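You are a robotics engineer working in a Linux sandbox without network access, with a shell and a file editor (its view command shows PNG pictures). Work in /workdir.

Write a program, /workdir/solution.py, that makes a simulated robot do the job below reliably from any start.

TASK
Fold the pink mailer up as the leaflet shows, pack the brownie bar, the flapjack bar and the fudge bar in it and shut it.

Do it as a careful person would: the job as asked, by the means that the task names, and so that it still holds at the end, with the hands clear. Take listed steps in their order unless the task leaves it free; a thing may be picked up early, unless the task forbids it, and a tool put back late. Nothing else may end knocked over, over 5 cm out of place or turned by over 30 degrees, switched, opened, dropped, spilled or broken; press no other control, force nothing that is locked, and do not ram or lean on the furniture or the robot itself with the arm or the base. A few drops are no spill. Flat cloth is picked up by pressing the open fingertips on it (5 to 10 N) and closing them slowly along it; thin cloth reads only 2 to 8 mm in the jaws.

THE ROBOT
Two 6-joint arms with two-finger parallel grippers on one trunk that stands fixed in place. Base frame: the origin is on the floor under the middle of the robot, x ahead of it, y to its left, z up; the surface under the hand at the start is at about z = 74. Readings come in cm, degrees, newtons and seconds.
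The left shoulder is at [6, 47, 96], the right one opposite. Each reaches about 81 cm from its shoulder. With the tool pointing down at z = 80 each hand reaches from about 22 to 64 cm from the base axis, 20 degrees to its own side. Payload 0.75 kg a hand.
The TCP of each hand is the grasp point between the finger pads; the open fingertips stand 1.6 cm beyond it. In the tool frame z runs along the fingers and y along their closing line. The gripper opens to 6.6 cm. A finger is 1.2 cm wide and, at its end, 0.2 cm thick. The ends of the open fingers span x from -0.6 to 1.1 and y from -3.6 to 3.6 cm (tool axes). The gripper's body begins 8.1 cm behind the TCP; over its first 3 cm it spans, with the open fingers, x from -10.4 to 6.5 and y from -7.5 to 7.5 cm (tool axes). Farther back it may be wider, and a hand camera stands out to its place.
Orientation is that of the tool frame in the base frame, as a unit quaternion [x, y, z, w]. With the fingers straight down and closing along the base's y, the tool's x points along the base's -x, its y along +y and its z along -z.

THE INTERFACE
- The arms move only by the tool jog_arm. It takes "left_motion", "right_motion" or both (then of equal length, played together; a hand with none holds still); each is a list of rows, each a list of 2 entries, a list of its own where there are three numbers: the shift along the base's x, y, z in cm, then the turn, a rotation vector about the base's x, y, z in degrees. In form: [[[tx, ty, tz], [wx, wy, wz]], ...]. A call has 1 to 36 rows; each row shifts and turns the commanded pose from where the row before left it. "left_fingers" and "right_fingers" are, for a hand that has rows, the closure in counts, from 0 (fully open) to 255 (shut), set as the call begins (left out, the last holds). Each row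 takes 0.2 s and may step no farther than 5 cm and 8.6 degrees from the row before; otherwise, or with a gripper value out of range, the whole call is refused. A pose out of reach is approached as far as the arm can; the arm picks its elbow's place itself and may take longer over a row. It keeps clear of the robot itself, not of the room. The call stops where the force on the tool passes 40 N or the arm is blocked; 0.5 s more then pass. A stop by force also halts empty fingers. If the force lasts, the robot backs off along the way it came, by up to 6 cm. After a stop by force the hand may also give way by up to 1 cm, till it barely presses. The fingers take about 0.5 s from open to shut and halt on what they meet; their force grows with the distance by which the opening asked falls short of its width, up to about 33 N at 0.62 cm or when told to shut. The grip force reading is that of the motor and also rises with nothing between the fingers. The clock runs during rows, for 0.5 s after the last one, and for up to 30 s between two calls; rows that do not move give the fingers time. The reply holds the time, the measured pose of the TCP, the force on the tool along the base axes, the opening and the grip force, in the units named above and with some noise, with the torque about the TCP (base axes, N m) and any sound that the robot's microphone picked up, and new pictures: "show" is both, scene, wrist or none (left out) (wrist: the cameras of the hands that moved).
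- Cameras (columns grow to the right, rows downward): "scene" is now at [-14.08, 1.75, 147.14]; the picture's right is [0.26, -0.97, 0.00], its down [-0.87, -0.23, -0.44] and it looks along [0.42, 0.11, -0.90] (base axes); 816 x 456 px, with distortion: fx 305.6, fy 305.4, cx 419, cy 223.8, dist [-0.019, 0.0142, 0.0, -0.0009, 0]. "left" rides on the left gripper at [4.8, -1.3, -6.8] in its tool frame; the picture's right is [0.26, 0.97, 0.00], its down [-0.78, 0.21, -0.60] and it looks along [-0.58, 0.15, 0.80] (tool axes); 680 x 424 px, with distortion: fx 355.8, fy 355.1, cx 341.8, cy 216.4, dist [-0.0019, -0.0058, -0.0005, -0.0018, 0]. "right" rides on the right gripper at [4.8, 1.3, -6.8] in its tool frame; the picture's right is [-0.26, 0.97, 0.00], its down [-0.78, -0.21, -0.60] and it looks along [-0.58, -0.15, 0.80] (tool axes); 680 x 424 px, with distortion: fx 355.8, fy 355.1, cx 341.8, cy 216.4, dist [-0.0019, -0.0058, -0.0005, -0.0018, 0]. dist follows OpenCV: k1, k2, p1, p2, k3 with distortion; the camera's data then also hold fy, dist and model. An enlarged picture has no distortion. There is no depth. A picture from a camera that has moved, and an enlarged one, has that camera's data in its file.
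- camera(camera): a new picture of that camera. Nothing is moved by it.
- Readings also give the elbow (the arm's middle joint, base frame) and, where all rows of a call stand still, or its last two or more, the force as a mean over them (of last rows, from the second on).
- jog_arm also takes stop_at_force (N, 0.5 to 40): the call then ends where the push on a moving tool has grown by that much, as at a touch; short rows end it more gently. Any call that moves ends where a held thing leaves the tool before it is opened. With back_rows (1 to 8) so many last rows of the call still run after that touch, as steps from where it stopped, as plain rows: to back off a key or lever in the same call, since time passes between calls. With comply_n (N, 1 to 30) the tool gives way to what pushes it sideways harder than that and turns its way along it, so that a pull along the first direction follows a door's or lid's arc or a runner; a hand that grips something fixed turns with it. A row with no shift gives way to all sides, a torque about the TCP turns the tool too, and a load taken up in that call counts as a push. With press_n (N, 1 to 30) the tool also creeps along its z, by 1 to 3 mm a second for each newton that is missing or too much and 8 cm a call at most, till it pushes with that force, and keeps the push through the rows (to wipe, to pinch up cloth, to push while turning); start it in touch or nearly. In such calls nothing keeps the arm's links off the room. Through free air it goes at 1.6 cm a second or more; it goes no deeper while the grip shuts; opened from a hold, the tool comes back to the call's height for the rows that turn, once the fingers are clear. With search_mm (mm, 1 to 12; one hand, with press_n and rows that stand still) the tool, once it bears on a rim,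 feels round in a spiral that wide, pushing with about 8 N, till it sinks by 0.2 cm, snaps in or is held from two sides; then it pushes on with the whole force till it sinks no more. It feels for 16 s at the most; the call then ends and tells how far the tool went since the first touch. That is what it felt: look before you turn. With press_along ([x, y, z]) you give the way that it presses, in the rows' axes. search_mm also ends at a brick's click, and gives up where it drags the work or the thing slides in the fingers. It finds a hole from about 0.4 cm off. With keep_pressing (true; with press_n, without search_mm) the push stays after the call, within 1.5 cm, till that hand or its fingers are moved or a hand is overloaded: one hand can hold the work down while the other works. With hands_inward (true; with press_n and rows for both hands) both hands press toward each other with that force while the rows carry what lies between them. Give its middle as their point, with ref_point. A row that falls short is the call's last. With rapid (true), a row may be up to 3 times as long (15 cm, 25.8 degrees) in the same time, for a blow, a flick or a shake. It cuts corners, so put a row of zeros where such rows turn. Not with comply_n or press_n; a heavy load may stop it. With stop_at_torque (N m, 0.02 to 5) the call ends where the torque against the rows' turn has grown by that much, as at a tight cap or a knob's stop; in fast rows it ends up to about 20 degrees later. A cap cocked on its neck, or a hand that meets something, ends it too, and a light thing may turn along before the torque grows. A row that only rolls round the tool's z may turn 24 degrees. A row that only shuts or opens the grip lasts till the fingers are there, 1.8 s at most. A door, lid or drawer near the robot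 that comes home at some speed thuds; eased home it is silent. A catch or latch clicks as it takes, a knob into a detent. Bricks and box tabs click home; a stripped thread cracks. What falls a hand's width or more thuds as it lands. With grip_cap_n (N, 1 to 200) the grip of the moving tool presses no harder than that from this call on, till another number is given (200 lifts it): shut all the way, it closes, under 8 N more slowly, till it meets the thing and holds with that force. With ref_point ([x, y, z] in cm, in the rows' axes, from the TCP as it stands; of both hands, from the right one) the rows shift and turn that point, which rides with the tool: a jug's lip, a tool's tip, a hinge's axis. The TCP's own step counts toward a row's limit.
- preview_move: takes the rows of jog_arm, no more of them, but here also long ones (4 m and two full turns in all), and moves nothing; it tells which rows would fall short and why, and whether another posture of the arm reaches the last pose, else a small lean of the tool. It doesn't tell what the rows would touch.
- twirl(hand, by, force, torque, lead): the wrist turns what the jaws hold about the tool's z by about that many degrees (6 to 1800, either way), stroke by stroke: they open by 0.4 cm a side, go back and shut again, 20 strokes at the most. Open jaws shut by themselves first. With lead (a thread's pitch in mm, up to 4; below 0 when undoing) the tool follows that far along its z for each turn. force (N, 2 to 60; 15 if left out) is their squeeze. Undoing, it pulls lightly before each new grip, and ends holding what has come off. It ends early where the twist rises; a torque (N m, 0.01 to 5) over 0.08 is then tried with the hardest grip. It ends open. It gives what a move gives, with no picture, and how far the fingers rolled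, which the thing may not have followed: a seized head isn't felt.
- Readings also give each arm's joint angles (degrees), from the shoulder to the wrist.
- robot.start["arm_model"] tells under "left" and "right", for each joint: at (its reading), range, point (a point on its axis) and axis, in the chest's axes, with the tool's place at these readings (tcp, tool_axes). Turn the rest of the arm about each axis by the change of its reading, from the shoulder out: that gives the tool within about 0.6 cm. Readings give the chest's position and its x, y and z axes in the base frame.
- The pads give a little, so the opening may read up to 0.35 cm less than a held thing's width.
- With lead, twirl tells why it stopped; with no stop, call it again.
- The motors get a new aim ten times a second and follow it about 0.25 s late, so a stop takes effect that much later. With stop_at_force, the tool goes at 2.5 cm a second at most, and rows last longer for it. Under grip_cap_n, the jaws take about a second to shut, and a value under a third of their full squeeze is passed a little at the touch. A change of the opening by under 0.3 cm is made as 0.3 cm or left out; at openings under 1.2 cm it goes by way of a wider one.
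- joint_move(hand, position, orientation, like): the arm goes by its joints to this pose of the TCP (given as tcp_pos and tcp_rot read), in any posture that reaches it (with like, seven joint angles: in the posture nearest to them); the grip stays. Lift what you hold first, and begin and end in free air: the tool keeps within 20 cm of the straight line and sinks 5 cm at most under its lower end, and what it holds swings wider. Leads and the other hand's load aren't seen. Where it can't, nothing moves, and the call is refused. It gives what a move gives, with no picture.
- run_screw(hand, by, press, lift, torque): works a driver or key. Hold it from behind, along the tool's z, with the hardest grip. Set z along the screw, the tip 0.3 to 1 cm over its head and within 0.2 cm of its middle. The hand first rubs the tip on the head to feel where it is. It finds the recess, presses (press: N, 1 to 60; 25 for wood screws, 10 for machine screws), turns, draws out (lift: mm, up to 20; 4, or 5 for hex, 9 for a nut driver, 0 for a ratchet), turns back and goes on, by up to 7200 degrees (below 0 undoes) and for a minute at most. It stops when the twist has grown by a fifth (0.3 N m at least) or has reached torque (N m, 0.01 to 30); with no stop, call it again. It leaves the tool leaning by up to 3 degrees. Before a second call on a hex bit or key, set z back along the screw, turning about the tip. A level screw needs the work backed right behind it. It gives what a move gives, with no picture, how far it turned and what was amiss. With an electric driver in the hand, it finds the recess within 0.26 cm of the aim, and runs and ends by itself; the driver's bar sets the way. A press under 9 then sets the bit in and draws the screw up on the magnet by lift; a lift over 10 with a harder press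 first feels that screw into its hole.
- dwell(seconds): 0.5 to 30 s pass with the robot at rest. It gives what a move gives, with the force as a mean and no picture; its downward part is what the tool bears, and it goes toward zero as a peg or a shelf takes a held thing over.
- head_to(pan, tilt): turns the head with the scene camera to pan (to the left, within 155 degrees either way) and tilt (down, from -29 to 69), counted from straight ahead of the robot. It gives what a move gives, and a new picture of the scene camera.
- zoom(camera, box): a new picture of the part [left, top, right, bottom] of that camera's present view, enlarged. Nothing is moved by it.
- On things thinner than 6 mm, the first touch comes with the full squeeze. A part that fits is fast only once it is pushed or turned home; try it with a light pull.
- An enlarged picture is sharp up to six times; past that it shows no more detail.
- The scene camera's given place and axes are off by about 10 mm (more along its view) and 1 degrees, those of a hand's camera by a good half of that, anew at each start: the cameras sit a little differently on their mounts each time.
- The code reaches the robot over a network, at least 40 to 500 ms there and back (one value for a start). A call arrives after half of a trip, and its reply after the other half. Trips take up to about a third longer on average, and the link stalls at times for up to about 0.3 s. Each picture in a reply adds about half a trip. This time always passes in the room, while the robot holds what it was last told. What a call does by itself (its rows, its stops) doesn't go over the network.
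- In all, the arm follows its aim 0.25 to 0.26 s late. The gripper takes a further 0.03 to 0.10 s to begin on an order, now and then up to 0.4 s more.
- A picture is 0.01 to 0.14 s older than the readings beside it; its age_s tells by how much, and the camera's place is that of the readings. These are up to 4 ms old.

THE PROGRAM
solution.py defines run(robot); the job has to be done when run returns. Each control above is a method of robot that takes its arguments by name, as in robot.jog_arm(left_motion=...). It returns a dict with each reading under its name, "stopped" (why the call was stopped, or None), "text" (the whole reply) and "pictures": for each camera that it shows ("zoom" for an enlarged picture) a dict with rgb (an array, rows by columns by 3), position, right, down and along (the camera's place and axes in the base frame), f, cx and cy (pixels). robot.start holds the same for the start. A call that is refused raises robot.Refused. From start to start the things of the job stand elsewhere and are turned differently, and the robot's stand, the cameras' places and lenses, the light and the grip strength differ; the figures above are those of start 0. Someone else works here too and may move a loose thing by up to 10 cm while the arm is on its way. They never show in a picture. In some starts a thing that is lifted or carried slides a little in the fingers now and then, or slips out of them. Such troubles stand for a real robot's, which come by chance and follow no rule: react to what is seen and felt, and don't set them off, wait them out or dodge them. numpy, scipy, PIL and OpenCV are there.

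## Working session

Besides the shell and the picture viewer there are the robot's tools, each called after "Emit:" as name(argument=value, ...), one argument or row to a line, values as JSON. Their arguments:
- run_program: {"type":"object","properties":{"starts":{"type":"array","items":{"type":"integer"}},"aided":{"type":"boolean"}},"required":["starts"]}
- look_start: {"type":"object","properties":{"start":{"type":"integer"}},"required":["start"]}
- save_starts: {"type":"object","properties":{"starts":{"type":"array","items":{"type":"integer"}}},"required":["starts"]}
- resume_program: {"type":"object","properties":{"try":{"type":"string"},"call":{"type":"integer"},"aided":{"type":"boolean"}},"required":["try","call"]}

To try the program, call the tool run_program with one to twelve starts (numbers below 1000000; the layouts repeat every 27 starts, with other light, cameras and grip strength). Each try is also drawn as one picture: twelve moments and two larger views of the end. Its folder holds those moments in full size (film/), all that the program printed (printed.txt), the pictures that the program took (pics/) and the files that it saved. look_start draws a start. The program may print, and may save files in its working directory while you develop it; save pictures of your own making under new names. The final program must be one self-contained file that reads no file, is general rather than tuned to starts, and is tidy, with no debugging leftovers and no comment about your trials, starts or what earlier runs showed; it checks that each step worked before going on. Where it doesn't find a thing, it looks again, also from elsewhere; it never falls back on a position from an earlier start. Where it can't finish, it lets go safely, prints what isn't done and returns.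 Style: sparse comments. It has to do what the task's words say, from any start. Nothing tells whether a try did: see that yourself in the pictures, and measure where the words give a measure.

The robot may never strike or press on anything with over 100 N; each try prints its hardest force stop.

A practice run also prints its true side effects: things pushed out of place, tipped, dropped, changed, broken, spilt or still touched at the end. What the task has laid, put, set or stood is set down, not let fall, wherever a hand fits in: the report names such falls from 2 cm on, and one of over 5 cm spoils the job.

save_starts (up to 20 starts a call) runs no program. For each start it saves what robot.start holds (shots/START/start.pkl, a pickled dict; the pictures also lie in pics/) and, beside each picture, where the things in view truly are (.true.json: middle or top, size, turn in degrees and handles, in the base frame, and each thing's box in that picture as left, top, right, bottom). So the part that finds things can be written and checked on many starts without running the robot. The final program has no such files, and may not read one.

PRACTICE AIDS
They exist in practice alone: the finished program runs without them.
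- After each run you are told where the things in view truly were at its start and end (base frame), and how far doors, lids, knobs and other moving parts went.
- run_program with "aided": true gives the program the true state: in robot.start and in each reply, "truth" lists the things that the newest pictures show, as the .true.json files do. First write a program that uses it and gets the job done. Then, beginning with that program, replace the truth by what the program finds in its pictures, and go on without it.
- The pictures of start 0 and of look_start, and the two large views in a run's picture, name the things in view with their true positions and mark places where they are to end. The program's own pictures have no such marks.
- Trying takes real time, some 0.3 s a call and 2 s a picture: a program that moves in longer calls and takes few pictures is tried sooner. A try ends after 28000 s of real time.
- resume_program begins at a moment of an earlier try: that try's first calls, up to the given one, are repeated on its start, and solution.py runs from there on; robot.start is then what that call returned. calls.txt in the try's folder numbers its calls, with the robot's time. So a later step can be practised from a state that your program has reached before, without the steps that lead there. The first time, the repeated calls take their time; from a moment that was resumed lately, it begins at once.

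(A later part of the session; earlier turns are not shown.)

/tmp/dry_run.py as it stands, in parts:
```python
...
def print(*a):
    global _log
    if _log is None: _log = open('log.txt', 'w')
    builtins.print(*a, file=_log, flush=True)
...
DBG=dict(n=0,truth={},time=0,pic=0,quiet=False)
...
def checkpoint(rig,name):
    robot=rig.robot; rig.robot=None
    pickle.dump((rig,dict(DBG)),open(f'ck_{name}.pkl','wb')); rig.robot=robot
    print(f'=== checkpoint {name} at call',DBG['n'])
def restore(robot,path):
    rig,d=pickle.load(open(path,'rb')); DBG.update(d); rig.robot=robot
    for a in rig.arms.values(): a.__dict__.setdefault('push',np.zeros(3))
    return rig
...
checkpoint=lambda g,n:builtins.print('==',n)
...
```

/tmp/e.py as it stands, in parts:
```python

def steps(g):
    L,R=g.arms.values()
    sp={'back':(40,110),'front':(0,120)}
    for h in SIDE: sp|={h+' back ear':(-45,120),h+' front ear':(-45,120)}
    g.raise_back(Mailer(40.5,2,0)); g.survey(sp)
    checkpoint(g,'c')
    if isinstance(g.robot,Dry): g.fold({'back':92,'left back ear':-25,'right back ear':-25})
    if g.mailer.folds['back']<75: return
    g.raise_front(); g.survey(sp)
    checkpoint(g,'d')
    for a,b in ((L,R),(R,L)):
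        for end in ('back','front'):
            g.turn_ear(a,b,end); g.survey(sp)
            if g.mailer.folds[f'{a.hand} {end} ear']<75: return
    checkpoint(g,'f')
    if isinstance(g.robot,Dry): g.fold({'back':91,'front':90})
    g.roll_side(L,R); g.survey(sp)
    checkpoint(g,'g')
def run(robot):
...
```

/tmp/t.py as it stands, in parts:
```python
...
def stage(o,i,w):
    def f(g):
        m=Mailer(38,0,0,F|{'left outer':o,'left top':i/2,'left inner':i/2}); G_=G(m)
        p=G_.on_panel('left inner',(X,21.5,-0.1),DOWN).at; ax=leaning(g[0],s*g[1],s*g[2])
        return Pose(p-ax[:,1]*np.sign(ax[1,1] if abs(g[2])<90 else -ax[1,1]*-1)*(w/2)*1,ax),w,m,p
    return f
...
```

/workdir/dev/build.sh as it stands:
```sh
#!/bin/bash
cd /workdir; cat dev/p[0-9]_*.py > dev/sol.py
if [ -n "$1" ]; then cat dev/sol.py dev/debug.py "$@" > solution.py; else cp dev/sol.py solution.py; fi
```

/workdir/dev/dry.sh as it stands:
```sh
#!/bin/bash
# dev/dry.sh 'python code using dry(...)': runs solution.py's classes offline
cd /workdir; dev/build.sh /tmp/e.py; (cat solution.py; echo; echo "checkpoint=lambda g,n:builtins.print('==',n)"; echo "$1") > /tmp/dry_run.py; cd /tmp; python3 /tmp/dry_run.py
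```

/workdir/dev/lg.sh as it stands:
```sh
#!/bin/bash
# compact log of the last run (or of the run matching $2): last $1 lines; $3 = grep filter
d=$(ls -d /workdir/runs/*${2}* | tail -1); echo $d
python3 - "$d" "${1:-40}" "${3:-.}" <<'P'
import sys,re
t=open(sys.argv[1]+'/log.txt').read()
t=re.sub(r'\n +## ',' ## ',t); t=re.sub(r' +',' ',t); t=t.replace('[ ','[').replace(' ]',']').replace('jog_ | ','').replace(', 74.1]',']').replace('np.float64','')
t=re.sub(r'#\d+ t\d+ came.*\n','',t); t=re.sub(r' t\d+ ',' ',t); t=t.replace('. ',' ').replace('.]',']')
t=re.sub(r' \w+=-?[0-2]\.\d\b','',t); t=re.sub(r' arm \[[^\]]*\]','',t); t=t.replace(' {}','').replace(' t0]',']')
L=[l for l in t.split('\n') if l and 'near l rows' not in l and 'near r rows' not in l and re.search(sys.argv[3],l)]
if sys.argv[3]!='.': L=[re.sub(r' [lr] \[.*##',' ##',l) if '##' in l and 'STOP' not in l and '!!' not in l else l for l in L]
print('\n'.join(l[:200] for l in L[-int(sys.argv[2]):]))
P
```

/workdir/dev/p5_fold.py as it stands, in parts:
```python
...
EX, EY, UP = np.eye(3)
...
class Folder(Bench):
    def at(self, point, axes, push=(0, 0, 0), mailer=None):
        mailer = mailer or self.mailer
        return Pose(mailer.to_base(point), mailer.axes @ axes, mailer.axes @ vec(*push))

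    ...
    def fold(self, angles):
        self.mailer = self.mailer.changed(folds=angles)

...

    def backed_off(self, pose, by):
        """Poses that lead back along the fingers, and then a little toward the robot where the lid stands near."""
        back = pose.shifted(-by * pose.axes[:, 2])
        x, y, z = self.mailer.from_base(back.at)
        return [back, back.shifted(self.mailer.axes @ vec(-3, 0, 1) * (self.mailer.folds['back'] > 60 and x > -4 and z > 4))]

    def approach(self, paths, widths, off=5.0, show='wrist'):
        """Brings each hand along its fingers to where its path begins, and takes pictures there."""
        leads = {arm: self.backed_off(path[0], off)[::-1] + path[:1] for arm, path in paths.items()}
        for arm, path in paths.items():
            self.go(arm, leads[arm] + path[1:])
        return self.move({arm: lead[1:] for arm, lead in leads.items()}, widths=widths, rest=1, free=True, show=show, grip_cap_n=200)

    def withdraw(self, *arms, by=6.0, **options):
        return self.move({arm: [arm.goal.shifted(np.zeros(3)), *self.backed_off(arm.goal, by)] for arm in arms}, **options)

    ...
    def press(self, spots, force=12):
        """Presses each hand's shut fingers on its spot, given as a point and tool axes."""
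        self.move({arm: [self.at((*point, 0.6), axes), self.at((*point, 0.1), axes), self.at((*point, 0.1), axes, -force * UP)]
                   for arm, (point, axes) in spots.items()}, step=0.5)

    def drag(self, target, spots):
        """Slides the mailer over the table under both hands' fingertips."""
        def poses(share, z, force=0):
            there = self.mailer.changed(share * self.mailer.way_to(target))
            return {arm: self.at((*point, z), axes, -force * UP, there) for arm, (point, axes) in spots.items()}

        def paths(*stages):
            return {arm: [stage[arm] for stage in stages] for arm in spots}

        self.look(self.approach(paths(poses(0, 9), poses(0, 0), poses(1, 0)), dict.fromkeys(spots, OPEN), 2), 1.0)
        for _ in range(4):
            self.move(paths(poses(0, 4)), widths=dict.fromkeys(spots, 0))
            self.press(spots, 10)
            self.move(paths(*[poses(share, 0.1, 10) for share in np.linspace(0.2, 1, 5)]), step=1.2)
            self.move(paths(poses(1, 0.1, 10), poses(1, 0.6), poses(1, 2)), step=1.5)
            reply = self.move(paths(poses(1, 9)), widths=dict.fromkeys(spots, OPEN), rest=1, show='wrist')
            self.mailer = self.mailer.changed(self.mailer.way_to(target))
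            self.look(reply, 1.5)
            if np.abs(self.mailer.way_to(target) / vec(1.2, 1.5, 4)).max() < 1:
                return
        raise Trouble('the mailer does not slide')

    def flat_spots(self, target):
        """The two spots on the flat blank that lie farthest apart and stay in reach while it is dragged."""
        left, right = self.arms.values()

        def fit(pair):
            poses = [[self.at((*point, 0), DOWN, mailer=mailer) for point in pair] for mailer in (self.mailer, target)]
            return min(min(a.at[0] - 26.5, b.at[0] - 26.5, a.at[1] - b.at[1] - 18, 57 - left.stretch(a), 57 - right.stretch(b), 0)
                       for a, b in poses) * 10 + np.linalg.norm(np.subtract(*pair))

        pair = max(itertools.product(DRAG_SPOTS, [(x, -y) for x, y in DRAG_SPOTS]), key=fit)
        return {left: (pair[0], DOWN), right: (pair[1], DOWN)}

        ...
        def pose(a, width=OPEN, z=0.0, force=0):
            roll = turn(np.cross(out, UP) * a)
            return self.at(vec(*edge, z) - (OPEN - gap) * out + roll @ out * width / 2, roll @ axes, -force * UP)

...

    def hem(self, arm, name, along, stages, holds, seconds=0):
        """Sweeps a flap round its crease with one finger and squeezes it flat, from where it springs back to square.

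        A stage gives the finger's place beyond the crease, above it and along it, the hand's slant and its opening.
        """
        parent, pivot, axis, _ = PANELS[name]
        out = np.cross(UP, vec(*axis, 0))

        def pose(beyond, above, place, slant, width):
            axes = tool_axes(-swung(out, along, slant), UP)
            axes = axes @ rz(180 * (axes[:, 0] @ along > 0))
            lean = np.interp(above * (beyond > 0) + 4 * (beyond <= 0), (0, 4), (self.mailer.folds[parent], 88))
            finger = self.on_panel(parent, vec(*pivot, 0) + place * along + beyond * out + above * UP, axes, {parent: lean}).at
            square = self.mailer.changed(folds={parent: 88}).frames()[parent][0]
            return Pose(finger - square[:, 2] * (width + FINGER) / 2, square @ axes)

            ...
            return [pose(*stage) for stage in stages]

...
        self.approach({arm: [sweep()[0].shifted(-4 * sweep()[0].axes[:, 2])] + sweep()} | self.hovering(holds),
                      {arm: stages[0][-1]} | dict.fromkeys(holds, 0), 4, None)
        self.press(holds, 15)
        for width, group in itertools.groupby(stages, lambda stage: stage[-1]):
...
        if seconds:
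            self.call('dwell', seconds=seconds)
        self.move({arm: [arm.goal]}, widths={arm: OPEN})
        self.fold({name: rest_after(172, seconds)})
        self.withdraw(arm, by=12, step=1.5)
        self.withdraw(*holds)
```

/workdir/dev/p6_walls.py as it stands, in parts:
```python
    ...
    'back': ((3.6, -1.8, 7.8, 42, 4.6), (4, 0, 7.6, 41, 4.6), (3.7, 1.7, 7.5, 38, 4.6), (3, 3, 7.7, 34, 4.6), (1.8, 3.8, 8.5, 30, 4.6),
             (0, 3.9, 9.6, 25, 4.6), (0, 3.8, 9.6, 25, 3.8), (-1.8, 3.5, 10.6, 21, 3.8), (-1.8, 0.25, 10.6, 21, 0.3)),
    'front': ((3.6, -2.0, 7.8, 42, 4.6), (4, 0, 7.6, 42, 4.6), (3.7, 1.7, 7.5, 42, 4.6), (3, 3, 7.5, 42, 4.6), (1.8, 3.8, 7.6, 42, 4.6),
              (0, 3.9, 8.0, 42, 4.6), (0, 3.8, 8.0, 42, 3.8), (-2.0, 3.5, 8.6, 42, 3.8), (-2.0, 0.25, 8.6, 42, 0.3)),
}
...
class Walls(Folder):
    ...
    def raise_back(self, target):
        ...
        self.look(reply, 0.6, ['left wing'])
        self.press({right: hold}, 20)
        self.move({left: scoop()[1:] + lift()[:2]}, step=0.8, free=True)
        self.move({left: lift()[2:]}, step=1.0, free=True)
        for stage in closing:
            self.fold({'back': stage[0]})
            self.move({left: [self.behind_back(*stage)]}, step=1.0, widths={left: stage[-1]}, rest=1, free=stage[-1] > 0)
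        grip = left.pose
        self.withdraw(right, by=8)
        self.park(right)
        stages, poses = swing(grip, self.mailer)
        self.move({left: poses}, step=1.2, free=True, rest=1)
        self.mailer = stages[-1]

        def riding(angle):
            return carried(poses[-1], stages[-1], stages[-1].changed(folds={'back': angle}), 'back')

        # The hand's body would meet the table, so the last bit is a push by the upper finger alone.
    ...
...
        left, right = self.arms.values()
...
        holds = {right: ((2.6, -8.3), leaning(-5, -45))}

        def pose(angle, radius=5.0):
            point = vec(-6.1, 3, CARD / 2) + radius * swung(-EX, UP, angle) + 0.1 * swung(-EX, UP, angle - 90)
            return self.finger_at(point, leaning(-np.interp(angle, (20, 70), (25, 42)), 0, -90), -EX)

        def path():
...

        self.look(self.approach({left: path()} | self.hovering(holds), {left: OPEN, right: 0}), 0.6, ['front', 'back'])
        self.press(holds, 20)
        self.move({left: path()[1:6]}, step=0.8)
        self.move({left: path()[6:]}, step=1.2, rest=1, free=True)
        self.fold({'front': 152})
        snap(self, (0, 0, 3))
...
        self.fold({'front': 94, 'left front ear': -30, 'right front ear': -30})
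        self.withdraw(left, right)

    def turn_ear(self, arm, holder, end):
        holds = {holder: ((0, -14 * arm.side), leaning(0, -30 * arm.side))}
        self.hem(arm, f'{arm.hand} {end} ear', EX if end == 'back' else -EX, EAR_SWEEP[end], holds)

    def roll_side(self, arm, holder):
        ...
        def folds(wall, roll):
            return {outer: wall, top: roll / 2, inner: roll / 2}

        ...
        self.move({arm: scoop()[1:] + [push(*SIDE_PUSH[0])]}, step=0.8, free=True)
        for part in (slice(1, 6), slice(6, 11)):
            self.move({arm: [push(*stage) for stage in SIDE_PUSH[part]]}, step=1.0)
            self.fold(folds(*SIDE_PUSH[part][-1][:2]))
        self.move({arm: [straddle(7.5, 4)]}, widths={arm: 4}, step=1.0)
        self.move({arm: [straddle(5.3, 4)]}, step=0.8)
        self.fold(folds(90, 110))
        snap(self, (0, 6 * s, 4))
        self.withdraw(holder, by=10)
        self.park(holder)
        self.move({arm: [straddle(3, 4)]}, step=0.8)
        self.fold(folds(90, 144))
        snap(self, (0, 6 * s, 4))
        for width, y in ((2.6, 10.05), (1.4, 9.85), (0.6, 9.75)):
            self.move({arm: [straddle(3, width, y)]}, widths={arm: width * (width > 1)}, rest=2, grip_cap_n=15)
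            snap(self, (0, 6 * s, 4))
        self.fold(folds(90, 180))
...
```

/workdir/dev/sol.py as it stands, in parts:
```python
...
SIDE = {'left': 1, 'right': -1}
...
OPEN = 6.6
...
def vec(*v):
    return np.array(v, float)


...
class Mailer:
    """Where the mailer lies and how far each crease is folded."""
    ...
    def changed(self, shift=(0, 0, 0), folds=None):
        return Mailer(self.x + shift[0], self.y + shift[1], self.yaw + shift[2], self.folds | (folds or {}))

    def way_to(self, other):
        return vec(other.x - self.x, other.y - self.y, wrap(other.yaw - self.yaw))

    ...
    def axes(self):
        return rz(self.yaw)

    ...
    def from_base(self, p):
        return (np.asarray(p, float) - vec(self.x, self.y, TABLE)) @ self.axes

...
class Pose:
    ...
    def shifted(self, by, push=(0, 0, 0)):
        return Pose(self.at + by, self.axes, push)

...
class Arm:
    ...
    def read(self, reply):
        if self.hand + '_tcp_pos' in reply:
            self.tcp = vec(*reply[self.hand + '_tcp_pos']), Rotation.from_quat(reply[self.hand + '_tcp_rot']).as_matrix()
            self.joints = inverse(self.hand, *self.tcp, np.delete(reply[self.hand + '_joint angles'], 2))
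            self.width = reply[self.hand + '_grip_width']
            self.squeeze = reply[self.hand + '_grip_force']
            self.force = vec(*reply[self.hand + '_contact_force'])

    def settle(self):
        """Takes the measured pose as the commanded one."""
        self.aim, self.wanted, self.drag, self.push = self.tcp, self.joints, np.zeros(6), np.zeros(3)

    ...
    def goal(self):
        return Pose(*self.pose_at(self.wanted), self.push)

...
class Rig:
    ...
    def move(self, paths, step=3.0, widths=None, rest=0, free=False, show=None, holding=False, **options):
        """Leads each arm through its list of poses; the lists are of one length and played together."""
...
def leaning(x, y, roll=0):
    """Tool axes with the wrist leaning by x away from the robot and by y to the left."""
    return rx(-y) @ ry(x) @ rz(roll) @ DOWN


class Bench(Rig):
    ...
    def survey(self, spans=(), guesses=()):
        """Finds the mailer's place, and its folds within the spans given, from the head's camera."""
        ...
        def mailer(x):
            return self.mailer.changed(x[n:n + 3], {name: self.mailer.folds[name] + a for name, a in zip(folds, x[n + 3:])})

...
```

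View /tmp/m.png

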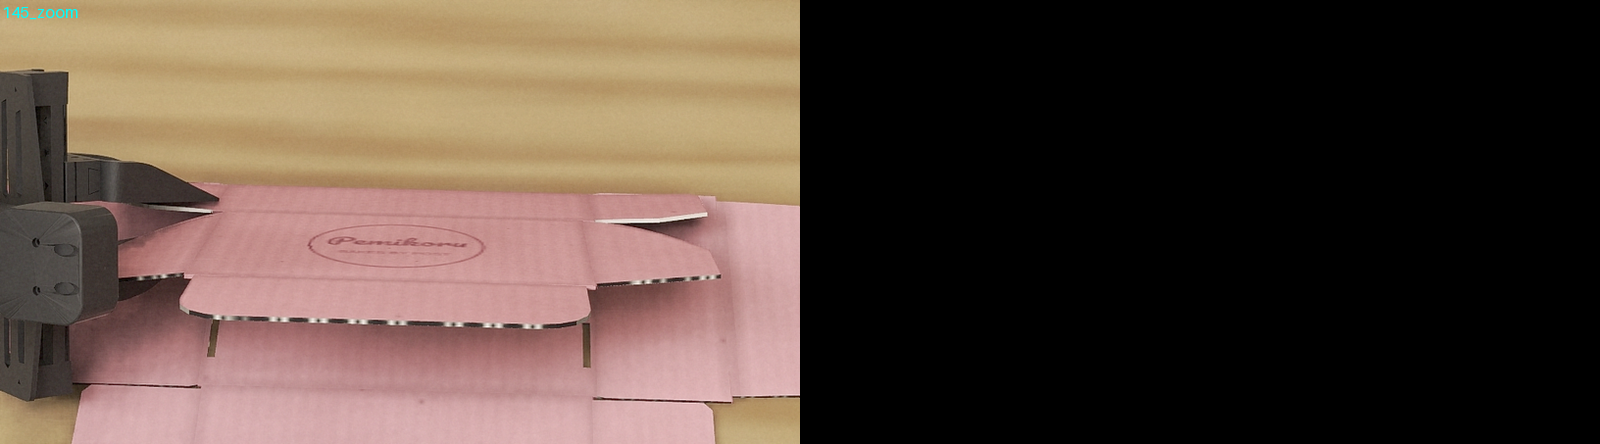

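```bash
cd /workdir; python3 - <<'E'
p='dev/p5_fold.py'; s=open(p).read()
old=s[s.index("    def backed_off("):s.index("    def approach(")]
new='''    def backed_off(self, pose, by):
        """Poses that lead back along the fingers, and then away from the standing lid or the robot's plate."""
        back = pose.shifted(-by * pose.axes[:, 2])
        x, y, z = self.mailer.from_base(back.at)
        away = vec(-3, 0, 1) * (self.mailer.folds['back'] > 60 and x > -4 and z > 4) + vec(2, 0, 6) * (back.at[0] < 30 and z < 12)
        return [back, back.shifted(away)]

'''
s=s.replace(old,new)
old=s[s.index("    def drag("):s.index("    def flat_spots")]
new='''    def let_go(self, *arms, by=7.0):
        """Takes pressing fingers straight up off the card, then away."""
        lifted = {arm: arm.goal.shifted(1.5 * UP) for arm in arms}
        self.move({arm: [arm.goal.shifted(np.zeros(3)), pose, pose, *self.backed_off(pose, by)] for arm, pose in lifted.items()})

    def drag(self, target, spots):
        """Slides the mailer over the table under both hands' fingertips."""
        def poses(share, z, force=0):
            there = self.mailer.changed(share * self.mailer.way_to(target))
            return {arm: self.at((*point, z), axes, -force * UP, there) for arm, (point, axes) in spots.items()}

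        def paths(*stages):
            return {arm: [stage[arm] for stage in stages] for arm in spots}

        self.approach(paths(poses(0, 2.5), poses(0, 0), poses(1, 0)), dict.fromkeys(spots, 0), show=None)
        self.press(spots, 10)
        self.move(paths(*[poses(share, 0.1, 10) for share in np.linspace(0.2, 1, 5)]), step=1.2, rest=1)
        self.mailer = self.mailer.changed(self.mailer.way_to(target))
        self.let_go(*spots)

'''
s=s.replace(old,new)
old=s[s.index("        if seconds:\n"):]
new='''        self.fold({name: 92})
        self.withdraw(arm, by=12, step=1.5)
        self.let_go(*holds)
'''
s=s.replace(old,new).replace("stages, holds, seconds=0):","stages, holds):")
open(p,'w').write(s)
p='dev/p6_walls.py'; s=open(p).read()
s=s.replace("(-1.8, 0.25, 10.6, 21, 0.3)),","(-1.8, 0.25, 10.6, 21, 0.3),\n             (-1.8, 6.0, 11, 21, OPEN), (-1.8, 7.0, 11.2, 21, OPEN), (-1.8, 6.0, 11.2, 21, OPEN)),")
s=s.replace("(-2.0, 0.25, 8.6, 42, 0.3)),","(-2.0, 0.25, 8.6, 42, 0.3),\n              (-2.0, 5.4, 10.5, 42, OPEN), (-2.0, 7.1, 11.3, 42, OPEN), (-2.0, 6.0, 11.3, 42, OPEN)),")
s=s.replace("        self.withdraw(right, by=8)\n","        self.let_go(right)\n").replace("        self.withdraw(left, right)\n","        self.withdraw(left)\n        self.let_go(right)\n").replace("self.withdraw(holder, by=10)","self.let_go(holder, by=9)")
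s=s.replace('''    def turn_ear(self, arm, holder, end):
        holds = {holder: ((0, -14 * arm.side), leaning(0, -30 * arm.side))}
''','''    def outer_spots(self, *arms):
        return {arm: ((0, 14 * arm.side), leaning(0, 30 * arm.side)) for arm in arms}

    def turn_ear(self, arm, holder, end):
        holds = self.outer_spots(holder)
''')
open(p,'w').write(s)
s=open('/tmp/e.py').read()
s='''
def steps(g):
    L,R=g.arms.values()
    sp={'back':(40,110),'front':(0,120)}
    for h in SIDE: sp|={h+' back ear':(-45,120),h+' front ear':(-45,120)}
    g.survey(sp)
    g.drag(Mailer(40.5,0,0),g.outer_spots(L,R)); g.survey(sp)
    g.turn_ear(R,L,'front'); g.survey(sp)
    checkpoint(g,'f')
    g.roll_side(L,R); g.survey(sp)
    checkpoint(g,'g')
def run(robot):
    g=restore(robot,'../046_start26/ck_d.pkl'); g.__class__=Walls
    DBG['n']=190
    for a in g.arms.values(): a.read(robot.start); a.settle()
    g.mailer=Mailer(39.04,.54,-5.8,{'back':79,'front':82,'left back ear':92,'left front ear':95,'right back ear':91,'right front ear':-33,'left wing':12})
    steps(g)
'''
open('/tmp/e.py','w').write(s)
E
dev/dry.sh "g=dry(Walls,Mailer(39.04,.54,-5.8,{'back':89,'front':82,'left back ear':92,'left front ear':95,'right back ear':-20,'right front ear':-33,'left wing':12})); DBG['lim']=0.6; L,R=g.arms.values(); g.turn_ear(R,L,'back'); g.turn_ear(R,L,'front'); print('--'); g.fold({'right front ear':-33}); steps(g)" | grep -v '^$'; dev/build.sh /tmp/e.py; python3 -c "
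import pickle,sys
print(open('runs/046_start26/calls.txt').read().split('\n')[187:192])"
```

```text
   near r rows hem<turn_ear B89 d405/r.wing=0.5
   near r rows withdraw<hem<turn_ear B89 d405/r.wing=0.5
   near r rows approach<hem<turn_ear B89 rail/plate=-1.0
   near r rows hem<turn_ear B89 rail/plate=-1.0
--
== f
   near l rows pry<roll_side B89 cam/l.wing=0.4 rail/l.front ear=0.6
   near l rows pry<roll_side B89 cam/l.wing=0.4 rail/l.front ear=0.6
   near l rows roll_side B89 rail/other=0.2
   near r rows let_go<roll_side B89 cam/other=-0.1
== g
['188 490.3 s joint_move', '189 492.5 s joint_move', '190 492.8 s zoom', '191 498.4 s joint_move', '']
```

```bash
cd /workdir; cat /tmp/e.py; wc -l dev/p*_*.py dev/debug.py; cat dev/build.sh; cat dev/ls.sh
```

```text
def steps(g):
    L,R=g.arms.values()
    sp={'back':(40,110),'front':(0,120)}
    for h in SIDE: sp|={h+' back ear':(-45,120),h+' front ear':(-45,120)}
    g.survey(sp)
    g.drag(Mailer(40.5,0,0),g.outer_spots(L,R)); g.survey(sp)
    g.turn_ear(R,L,'front'); g.survey(sp)
    checkpoint(g,'f')
    g.roll_side(L,R); g.survey(sp)
    checkpoint(g,'g')
def run(robot):
    g=restore(robot,'../046_start26/ck_d.pkl'); g.__class__=Walls
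    DBG['n']=190
    for a in g.arms.values(): a.read(robot.start); a.settle()
    g.mailer=Mailer(39.04,.54,-5.8,{'back':79,'front':82,'left back ear':92,'left front ear':95,'right back ear':91,'right front ear':-33,'left wing':12})
    steps(g)
  251 dev/p1_geom.py
  252 dev/p2_vision.py
  199 dev/p3_motion.py
  135 dev/p4_survey.py
  150 dev/p5_fold.py
  161 dev/p6_walls.py
  166 dev/debug.py
 1314 total
#!/bin/bash
cd /workdir; cat dev/p[0-9]_*.py > dev/sol.py
if [ -n "$1" ]; then cat dev/sol.py dev/debug.py "$@" > solution.py; else cp dev/sol.py solution.py; fi
#!/bin/bash
/workdir/dev/lg.sh ${1:-60} "$2" '##|STOP|!!|===|near|look|survey|scene|sound|heard|Trouble'
```

```bash
cd /workdir; cat dev/p5_fold.py dev/p6_walls.py
```

```text
# ---------------------------------------------------------------- handling card

EX, EY, UP = np.eye(3)
FINGER = 0.16
PRY_TRIES = ((-1.3, 0.3), (-1.6, 0.25), (-1.0, 0.35), (-2.0, 0.3), (-1.3, 0.15), (-0.6, 0.4), (-1.5, 0.5), (-2.4, 0.3))
DRAG_SPOTS = ((0, 20), (4, 20), (4, 13), (0, 13), (4, 7), (9, 13), (9, 7), (15, 7), (19, 12), (22, 7))


def swung(start, toward, angle):
    """The direction start, turned by this angle toward a direction square to it."""
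    return start * cosd(angle) + toward * sind(angle)


def rest_after(angle, seconds):
    """Where a crease comes to rest after it has been bent this far for this long."""
    return (0.55 + 0.08 * min(seconds / 20, 1)) * (angle - 8)


class Folder(Bench):

    def at(self, point, axes, push=(0, 0, 0), mailer=None):
        mailer = mailer or self.mailer
        return Pose(mailer.to_base(point), mailer.axes @ axes, mailer.axes @ vec(*push))

    def finger_at(self, point, axes, which, width=OPEN, push=(0, 0, 0)):
        """The pose that brings the end of the finger on the side which to this point."""
        return self.at(point - axes[:, 1] * np.sign(axes[:, 1] @ which) * (width + FINGER) / 2, axes, push)

    def on_panel(self, name, point, axes, folds=None):
        """A pose that is given in the flat blank, carried along with a panel."""
        R, t = self.mailer.changed(folds=folds).frames()[name]
        return Pose(t + R @ vec(*point), R @ axes)

    def fold(self, angles):
        self.mailer = self.mailer.changed(folds=angles)

    def where(self, arm):
        return self.mailer.from_base(arm.pose.at)

    def backed_off(self, pose, by):
        """Poses that lead back along the fingers, and then away from the standing lid or the robot's plate."""
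        back = pose.shifted(-by * pose.axes[:, 2])
        x, y, z = self.mailer.from_base(back.at)
        away = vec(-3, 0, 1) * (self.mailer.folds['back'] > 60 and x > -4 and z > 4) + vec(2, 0, 6) * (back.at[0] < 30 and z < 12)
        return [back, back.shifted(away)]

    def approach(self, paths, widths, off=5.0, show='wrist'):
        """Brings each hand along its fingers to where its path begins, and takes pictures there."""
        leads = {arm: self.backed_off(path[0], off)[::-1] + path[:1] for arm, path in paths.items()}
        for arm, path in paths.items():
            self.go(arm, leads[arm] + path[1:])
        return self.move({arm: lead[1:] for arm, lead in leads.items()}, widths=widths, rest=1, free=True, show=show, grip_cap_n=200)

    def withdraw(self, *arms, by=6.0, **options):
        return self.move({arm: [arm.goal.shifted(np.zeros(3)), *self.backed_off(arm.goal, by)] for arm in arms}, **options)

    def hovering(self, spots):
        return {arm: [self.at((*point, 2.5), axes)] for arm, (point, axes) in spots.items()}

    def press(self, spots, force=12):
        """Presses each hand's shut fingers on its spot, given as a point and tool axes."""
        self.move({arm: [self.at((*point, 0.6), axes), self.at((*point, 0.1), axes), self.at((*point, 0.1), axes, -force * UP)]
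                   for arm, (point, axes) in spots.items()}, step=0.5)

    def let_go(self, *arms, by=7.0):
        """Takes pressing fingers straight up off the card, then away."""
        lifted = {arm: arm.goal.shifted(1.5 * UP) for arm in arms}
        self.move({arm: [arm.goal.shifted(np.zeros(3)), pose, pose, *self.backed_off(pose, by)] for arm, pose in lifted.items()})

    def drag(self, target, spots):
        """Slides the mailer over the table under both hands' fingertips."""
        def poses(share, z, force=0):
            there = self.mailer.changed(share * self.mailer.way_to(target))
            return {arm: self.at((*point, z), axes, -force * UP, there) for arm, (point, axes) in spots.items()}

        def paths(*stages):
            return {arm: [stage[arm] for stage in stages] for arm in spots}

        self.approach(paths(poses(0, 2.5), poses(0, 0), poses(1, 0)), dict.fromkeys(spots, 0), show=None)
        self.press(spots, 10)
        self.move(paths(*[poses(share, 0.1, 10) for share in np.linspace(0.2, 1, 5)]), step=1.2, rest=1)
        self.mailer = self.mailer.changed(self.mailer.way_to(target))
        self.let_go(*spots)

    def flat_spots(self, target):
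        """The two spots on the flat blank that lie farthest apart and stay in reach while it is dragged."""
        left, right = self.arms.values()

        def fit(pair):
            poses = [[self.at((*point, 0), DOWN, mailer=mailer) for point in pair] for mailer in (self.mailer, target)]
            return min(min(a.at[0] - 26.5, b.at[0] - 26.5, a.at[1] - b.at[1] - 18, 57 - left.stretch(a), 57 - right.stretch(b), 0)
                       for a, b in poses) * 10 + np.linalg.norm(np.subtract(*pair))

        pair = max(itertools.product(DRAG_SPOTS, [(x, -y) for x, y in DRAG_SPOTS]), key=fit)
        return {left: (pair[0], DOWN), right: (pair[1], DOWN)}

    def pry(self, arm, name, edge, out, axes, angle, enough):
        """Raises a flat panel a little: the jaws span it, close on its edge and roll about the inner finger."""
        def pose(a, width=OPEN, z=0.0, force=0):
            roll = turn(np.cross(out, UP) * a)
            return self.at(vec(*edge, z) - (OPEN - gap) * out + roll @ out * width / 2, roll @ axes, -force * UP)

        tilt, gap = PRY_TRIES[0]
        self.look(self.approach({arm: [pose(tilt, z=6), pose(angle)]}, {arm: OPEN}, 3), 1.0, [name])
        for tilt, gap in PRY_TRIES:
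            if self.mailer.folds[name] >= enough:
                return
            self.look(self.move({arm: [pose(tilt, z=1.8)]}, step=1.5, rest=1, free=True, show='wrist'))
            self.move({arm: [pose(tilt, z=0.8)]}, step=0.5, rest=1, free=True)
            self.move({arm: [pose(tilt), pose(tilt, force=20)]}, step=0.4)
            self.move({arm: [pose(tilt, force=20)]}, widths={arm: OPEN - gap - 0.8}, grip_cap_n=8, rest=2)
            span = arm.width
            angles = np.r_[np.arange(tilt, 3, 0.7), 4, 6, 10, np.arange(16, angle + 1, 6)]
            self.move({arm: [pose(a, span, force=np.interp(a, (8, 20), (20, 12))) for a in angles]}, step=2)
            reply = self.move({arm: [pose(angles[-1], span), pose(angles[-1], span, 1.5), pose(tilt, z=7), pose(tilt, z=6)]},
                              widths={arm: OPEN}, grip_cap_n=200, rest=1, show='wrist')
            self.look(reply, 1.0, [name])
        if self.mailer.folds[name] < enough:
            raise Trouble(f'the {name} would not come off the table')

    def hem(self, arm, name, along, stages, holds):
        """Sweeps a flap round its crease with one finger and squeezes it flat, from where it springs back to square.

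        A stage gives the finger's place beyond the crease, above it and along it, the hand's slant and its opening.
        """
        parent, pivot, axis, _ = PANELS[name]
        out = np.cross(UP, vec(*axis, 0))

        def pose(beyond, above, place, slant, width):
            axes = tool_axes(-swung(out, along, slant), UP)
            axes = axes @ rz(180 * (axes[:, 0] @ along > 0))
            lean = np.interp(above * (beyond > 0) + 4 * (beyond <= 0), (0, 4), (self.mailer.folds[parent], 88))
            finger = self.on_panel(parent, vec(*pivot, 0) + place * along + beyond * out + above * UP, axes, {parent: lean}).at
            square = self.mailer.changed(folds={parent: 88}).frames()[parent][0]
            return Pose(finger - square[:, 2] * (width + FINGER) / 2, square @ axes)

        def sweep():
            return [pose(*stage) for stage in stages]

        stages = [(stages[0][0], stages[0][1] + 4.6 * sind(min(self.mailer.folds[name], 0)), *stages[0][2:]), *stages[1:]]
        self.approach({arm: [sweep()[0].shifted(-4 * sweep()[0].axes[:, 2])] + sweep()} | self.hovering(holds),
                      {arm: stages[0][-1]} | dict.fromkeys(holds, 0), 4, None)
        self.press(holds, 15)
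        for width, group in itertools.groupby(stages, lambda stage: stage[-1]):
            self.move({arm: [pose(*stage) for stage in group]}, widths={arm: width}, step=1.0, rest=1, free=width == stages[0][-1])
        self.fold({name: 92})
        self.withdraw(arm, by=12, step=1.5)
        self.let_go(*holds)


# ---------------------------------------------------------------- the front and back walls

def carried(pose, before, after, name):
    """Where a pose gets to that rides on a panel while the mailer changes."""
    (R0, t0), (R1, t1) = before.frames()[name], after.frames()[name]
    return Pose(t1 + R1 @ R0.T @ (pose.at - t0), R1 @ R0.T @ pose.axes)


EAR_SWEEP = {
    'back': ((3.6, -1.8, 7.8, 42, 4.6), (4, 0, 7.6, 41, 4.6), (3.7, 1.7, 7.5, 38, 4.6), (3, 3, 7.7, 34, 4.6), (1.8, 3.8, 8.5, 30, 4.6),
             (0, 3.9, 9.6, 25, 4.6), (0, 3.8, 9.6, 25, 3.8), (-1.8, 3.5, 10.6, 21, 3.8), (-1.8, 0.25, 10.6, 21, 0.3),
             (-1.8, 6.0, 11, 21, OPEN), (-1.8, 7.0, 11.2, 21, OPEN), (-1.8, 6.0, 11.2, 21, OPEN)),
    'front': ((3.6, -2.0, 7.8, 42, 4.6), (4, 0, 7.6, 42, 4.6), (3.7, 1.7, 7.5, 42, 4.6), (3, 3, 7.5, 42, 4.6), (1.8, 3.8, 7.6, 42, 4.6),
              (0, 3.9, 8.0, 42, 4.6), (0, 3.8, 8.0, 42, 3.8), (-2.0, 3.5, 8.6, 42, 3.8), (-2.0, 0.25, 8.6, 42, 0.3),
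              (-2.0, 5.4, 10.5, 42, OPEN), (-2.0, 7.1, 11.3, 42, OPEN), (-2.0, 6.0, 11.3, 42, OPEN)),
}
SIDE_PUSH = ((8, 12, 5.0, 1, 0, 52, 0), (20, 12, 5.0, 1, 0, 55, -5), (35, 12, 4.9, 1, 0, 55, -15), (50, 12, 4.8, 1, -3, 55, -25),
             (70, 12, 4.7, 1, -3, 52, -35), (90, 15, 4.7, 1, -4, 48, -45), (90, 35, 4.4, 1, -6, 48, -50), (90, 52, 3.6, 1, -9, 46, -52),
             (90, 62, 3.0, 1, -12, 34, -50), (90, 70, 4.8, -1, -20, 16, -40), (90, 76, 4.2, -1, -24, 0, 0))


class Walls(Folder):

    def behind_back(self, angle, u, y, slant, tilt, width):
        """The left hand's lower finger behind the back wall, u from its crease, coming in from the side."""
        back = swung(EX, UP, angle - 90)
        point = vec(6.1, y, CARD / 2) + u * swung(EX, UP, angle) + 0.08 * back
        return self.finger_at(point, ry(-angle) @ rz(-slant) @ leaning(0, 90 + tilt), back, width)

    def raise_back(self, target):
        left, right = self.arms.values()
        self.pry(left, 'left wing', (18.6, 14.35), EY, DOWN, 28, 5)
        hold = (0, -3), leaning(0, -35)

        def scoop():
            return [self.finger_at(vec(18.6, y, z), leaning(0, 55), EY) for y, z in ((16.5, 2.5), (15.2, 0.25), (13.3, 0.25), (11, 0.35))]

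        def lift():
            return [self.behind_back(*stage, OPEN) for stage in ((3, 11.5, 10, 0, -33), (12, 9, 9.3, 5, -28), (20, 7.5, 8.6, 14, -22),
                                                                 (30, 5.8, 8.4, 26, -14))]

        closing = ((38, 5.0, 8.6, 34, -7, 4.4), (45, 4.9, 8.9, 38, -2, 2.2), (50, 5.0, 9.3, 38, 0, 1.0), (54, 5.1, 9.6, 38, 0, 0))

        def swing(grip, start):
            way = start.way_to(target)
            stages = [start.changed(way * ramp(angle, 58, 100), {'back': angle}) for angle in np.linspace(start.folds['back'], 141, 14)]
            return stages, [carried(grip, start, stage, 'back').shifted(0.15 * UP) for stage in stages]

        plan = scoop() + lift() + swing(self.behind_back(*closing[-1]), self.mailer.changed(folds={'back': 54}))[1]
        reply = self.approach({left: plan, right: [self.at((*hold[0], 2.5), hold[1])]}, {left: OPEN, right: 0})
        self.look(reply, 0.6, ['left wing'])
        self.press({right: hold}, 20)
        self.move({left: scoop()[1:] + lift()[:2]}, step=0.8, free=True)
        self.move({left: lift()[2:]}, step=1.0, free=True)
        for stage in closing:
            self.fold({'back': stage[0]})
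            self.move({left: [self.behind_back(*stage)]}, step=1.0, widths={left: stage[-1]}, rest=1, free=stage[-1] > 0)
        grip = left.pose
        self.let_go(right)
        self.park(right)
        stages, poses = swing(grip, self.mailer)
        self.move({left: poses}, step=1.2, free=True, rest=1)
        self.mailer = stages[-1]

        def riding(angle):
            return carried(poses[-1], stages[-1], stages[-1].changed(folds={'back': angle}), 'back')

        # The hand's body would meet the table, so the last bit is a push by the upper finger alone.
        beyond = Pose(riding(155).at, riding(135).axes)
        self.move({left: [beyond]}, widths={left: 1.2}, step=0.7, rest=1, free=True)
        snap(self, (3, 0, 3))
        self.call('dwell', seconds=30)
        self.move({left: [Pose(riding(146).at, riding(139).axes)]}, step=0.7)
        self.move({left: [riding(140)]}, widths={left: 0}, rest=1)
        self.move({left: [riding(a) for a in np.linspace(133, 82, 8)]}, step=1.2, free=True)
        self.fold({'back': 88})
        self.move({left: [left.goal]}, widths={left: 3})
        self.withdraw(left, by=9)

    def raise_front(self, most=164):
        left, right = self.arms.values()
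        self.pry(left, 'front', (-12.4, 4), -EX, leaning(0, 0, -90), 26, 5)
        holds = {right: ((2.6, -8.3), leaning(-5, -45))}

        def pose(angle, radius=5.0):
            point = vec(-6.1, 3, CARD / 2) + radius * swung(-EX, UP, angle) + 0.1 * swung(-EX, UP, angle - 90)
            return self.finger_at(point, leaning(-np.interp(angle, (20, 70), (25, 42)), 0, -90), -EX)

        def path():
            return [pose(18, 7.3), pose(2, 7), pose(2.3, 5.9), pose(12, 5.3)] + [pose(a) for a in np.linspace(25, most, 12)]

        self.look(self.approach({left: path()} | self.hovering(holds), {left: OPEN, right: 0}), 0.6, ['front', 'back'])
        self.press(holds, 20)
        self.move({left: path()[1:6]}, step=0.8)
        self.move({left: path()[6:]}, step=1.2, rest=1, free=True)
        self.fold({'front': 152})
        snap(self, (0, 0, 3))
        self.call('dwell', seconds=25)
        self.move({left: path()[:9:-1] + [pose(86, 6), pose(86, 10)]}, step=1.5)
        self.fold({'front': 94, 'left front ear': -30, 'right front ear': -30})
        self.withdraw(left)
        self.let_go(right)

    def outer_spots(self, *arms):
        return {arm: ((0, 14 * arm.side), leaning(0, 30 * arm.side)) for arm in arms}

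    def turn_ear(self, arm, holder, end):
        holds = self.outer_spots(holder)
        self.hem(arm, f'{arm.hand} {end} ear', EX if end == 'back' else -EX, EAR_SWEEP[end], holds)

    def roll_side(self, arm, holder):
        s, outer, top, inner = arm.side, arm.hand + ' outer', arm.hand + ' top', arm.hand + ' inner'
        out = s * EY
        self.pry(arm, inner, (-1.5, 22.6 * s), out, leaning(0, 0, 180), 24, 5)
        holds = {holder: ((-1.2, -5.0 * s), leaning(-8, -10 * s, -90 * s))}

        def folds(wall, roll):
            return {outer: wall, top: roll / 2, inner: roll / 2}

        def push(wall, roll, distance, finger, x, y, turn):
            point = self.on_panel(inner, (-1.5, s * (16.47 + distance), -CARD), DOWN, folds(wall, roll)).at
            return self.finger_at(self.mailer.from_base(point), leaning(x, s * y, s * turn), finger * out, 2.6)

        def scoop():
            return [self.finger_at(vec(-1.5, s * y, z), leaning(0, 50 * s), out, 2.6) for y, z in ((24.8, 2.5), (23.5, 0.25), (21.8, 0.25))]

        def straddle(z, width, y=10.25, push=0):
            return self.finger_at(vec(-0.8, y * s, z), leaning(-24, 0), out, width, -push * UP)

        plan = scoop() + [push(*stage) for stage in SIDE_PUSH] + [straddle(2.2, 4)]
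        self.look(self.approach({arm: plan} | self.hovering(holds), {arm: OPEN, holder: 0}, 6), 0.6, [inner])
        self.press(holds, 20)
        self.move({arm: scoop()[:1]}, widths={arm: 2.6}, free=True)
        self.move({arm: scoop()[1:] + [push(*SIDE_PUSH[0])]}, step=0.8, free=True)
        for part in (slice(1, 6), slice(6, 11)):
            self.move({arm: [push(*stage) for stage in SIDE_PUSH[part]]}, step=1.0)
            self.fold(folds(*SIDE_PUSH[part][-1][:2]))
        self.move({arm: [straddle(7.5, 4)]}, widths={arm: 4}, step=1.0)
        self.move({arm: [straddle(5.3, 4)]}, step=0.8)
        self.fold(folds(90, 110))
        snap(self, (0, 6 * s, 4))
        self.let_go(holder, by=9)
        self.park(holder)
        self.move({arm: [straddle(3, 4)]}, step=0.8)
        self.fold(folds(90, 144))
        snap(self, (0, 6 * s, 4))
        for width, y in ((2.6, 10.05), (1.4, 9.85), (0.6, 9.75)):
            self.move({arm: [straddle(3, width, y)]}, widths={arm: width * (width > 1)}, rest=2, grip_cap_n=15)
            snap(self, (0, 6 * s, 4))
        self.fold(folds(90, 180))
        for z, force in ((2.6, 4), (2.2, 8), (1.8, 12), (1.5, 16)):
            reply = self.move({arm: [straddle(z, 0.6, 9.75, force)]}, step=0.2)
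            print(reply['text'][-200:] if 'lick' in reply['text'] else '')
            snap(self, (0, 6 * s, 4))
        self.move({arm: [straddle(2.2, 0.6, 9.75)]}, widths={arm: 1.6}, grip_cap_n=200)
        snap(self, (0, 6 * s, 4))
        self.move({arm: [straddle(3, OPEN, 11)]}, widths={arm: OPEN})
        snap(self, (0, 6 * s, 4))
        self.withdraw(arm, by=9)
```

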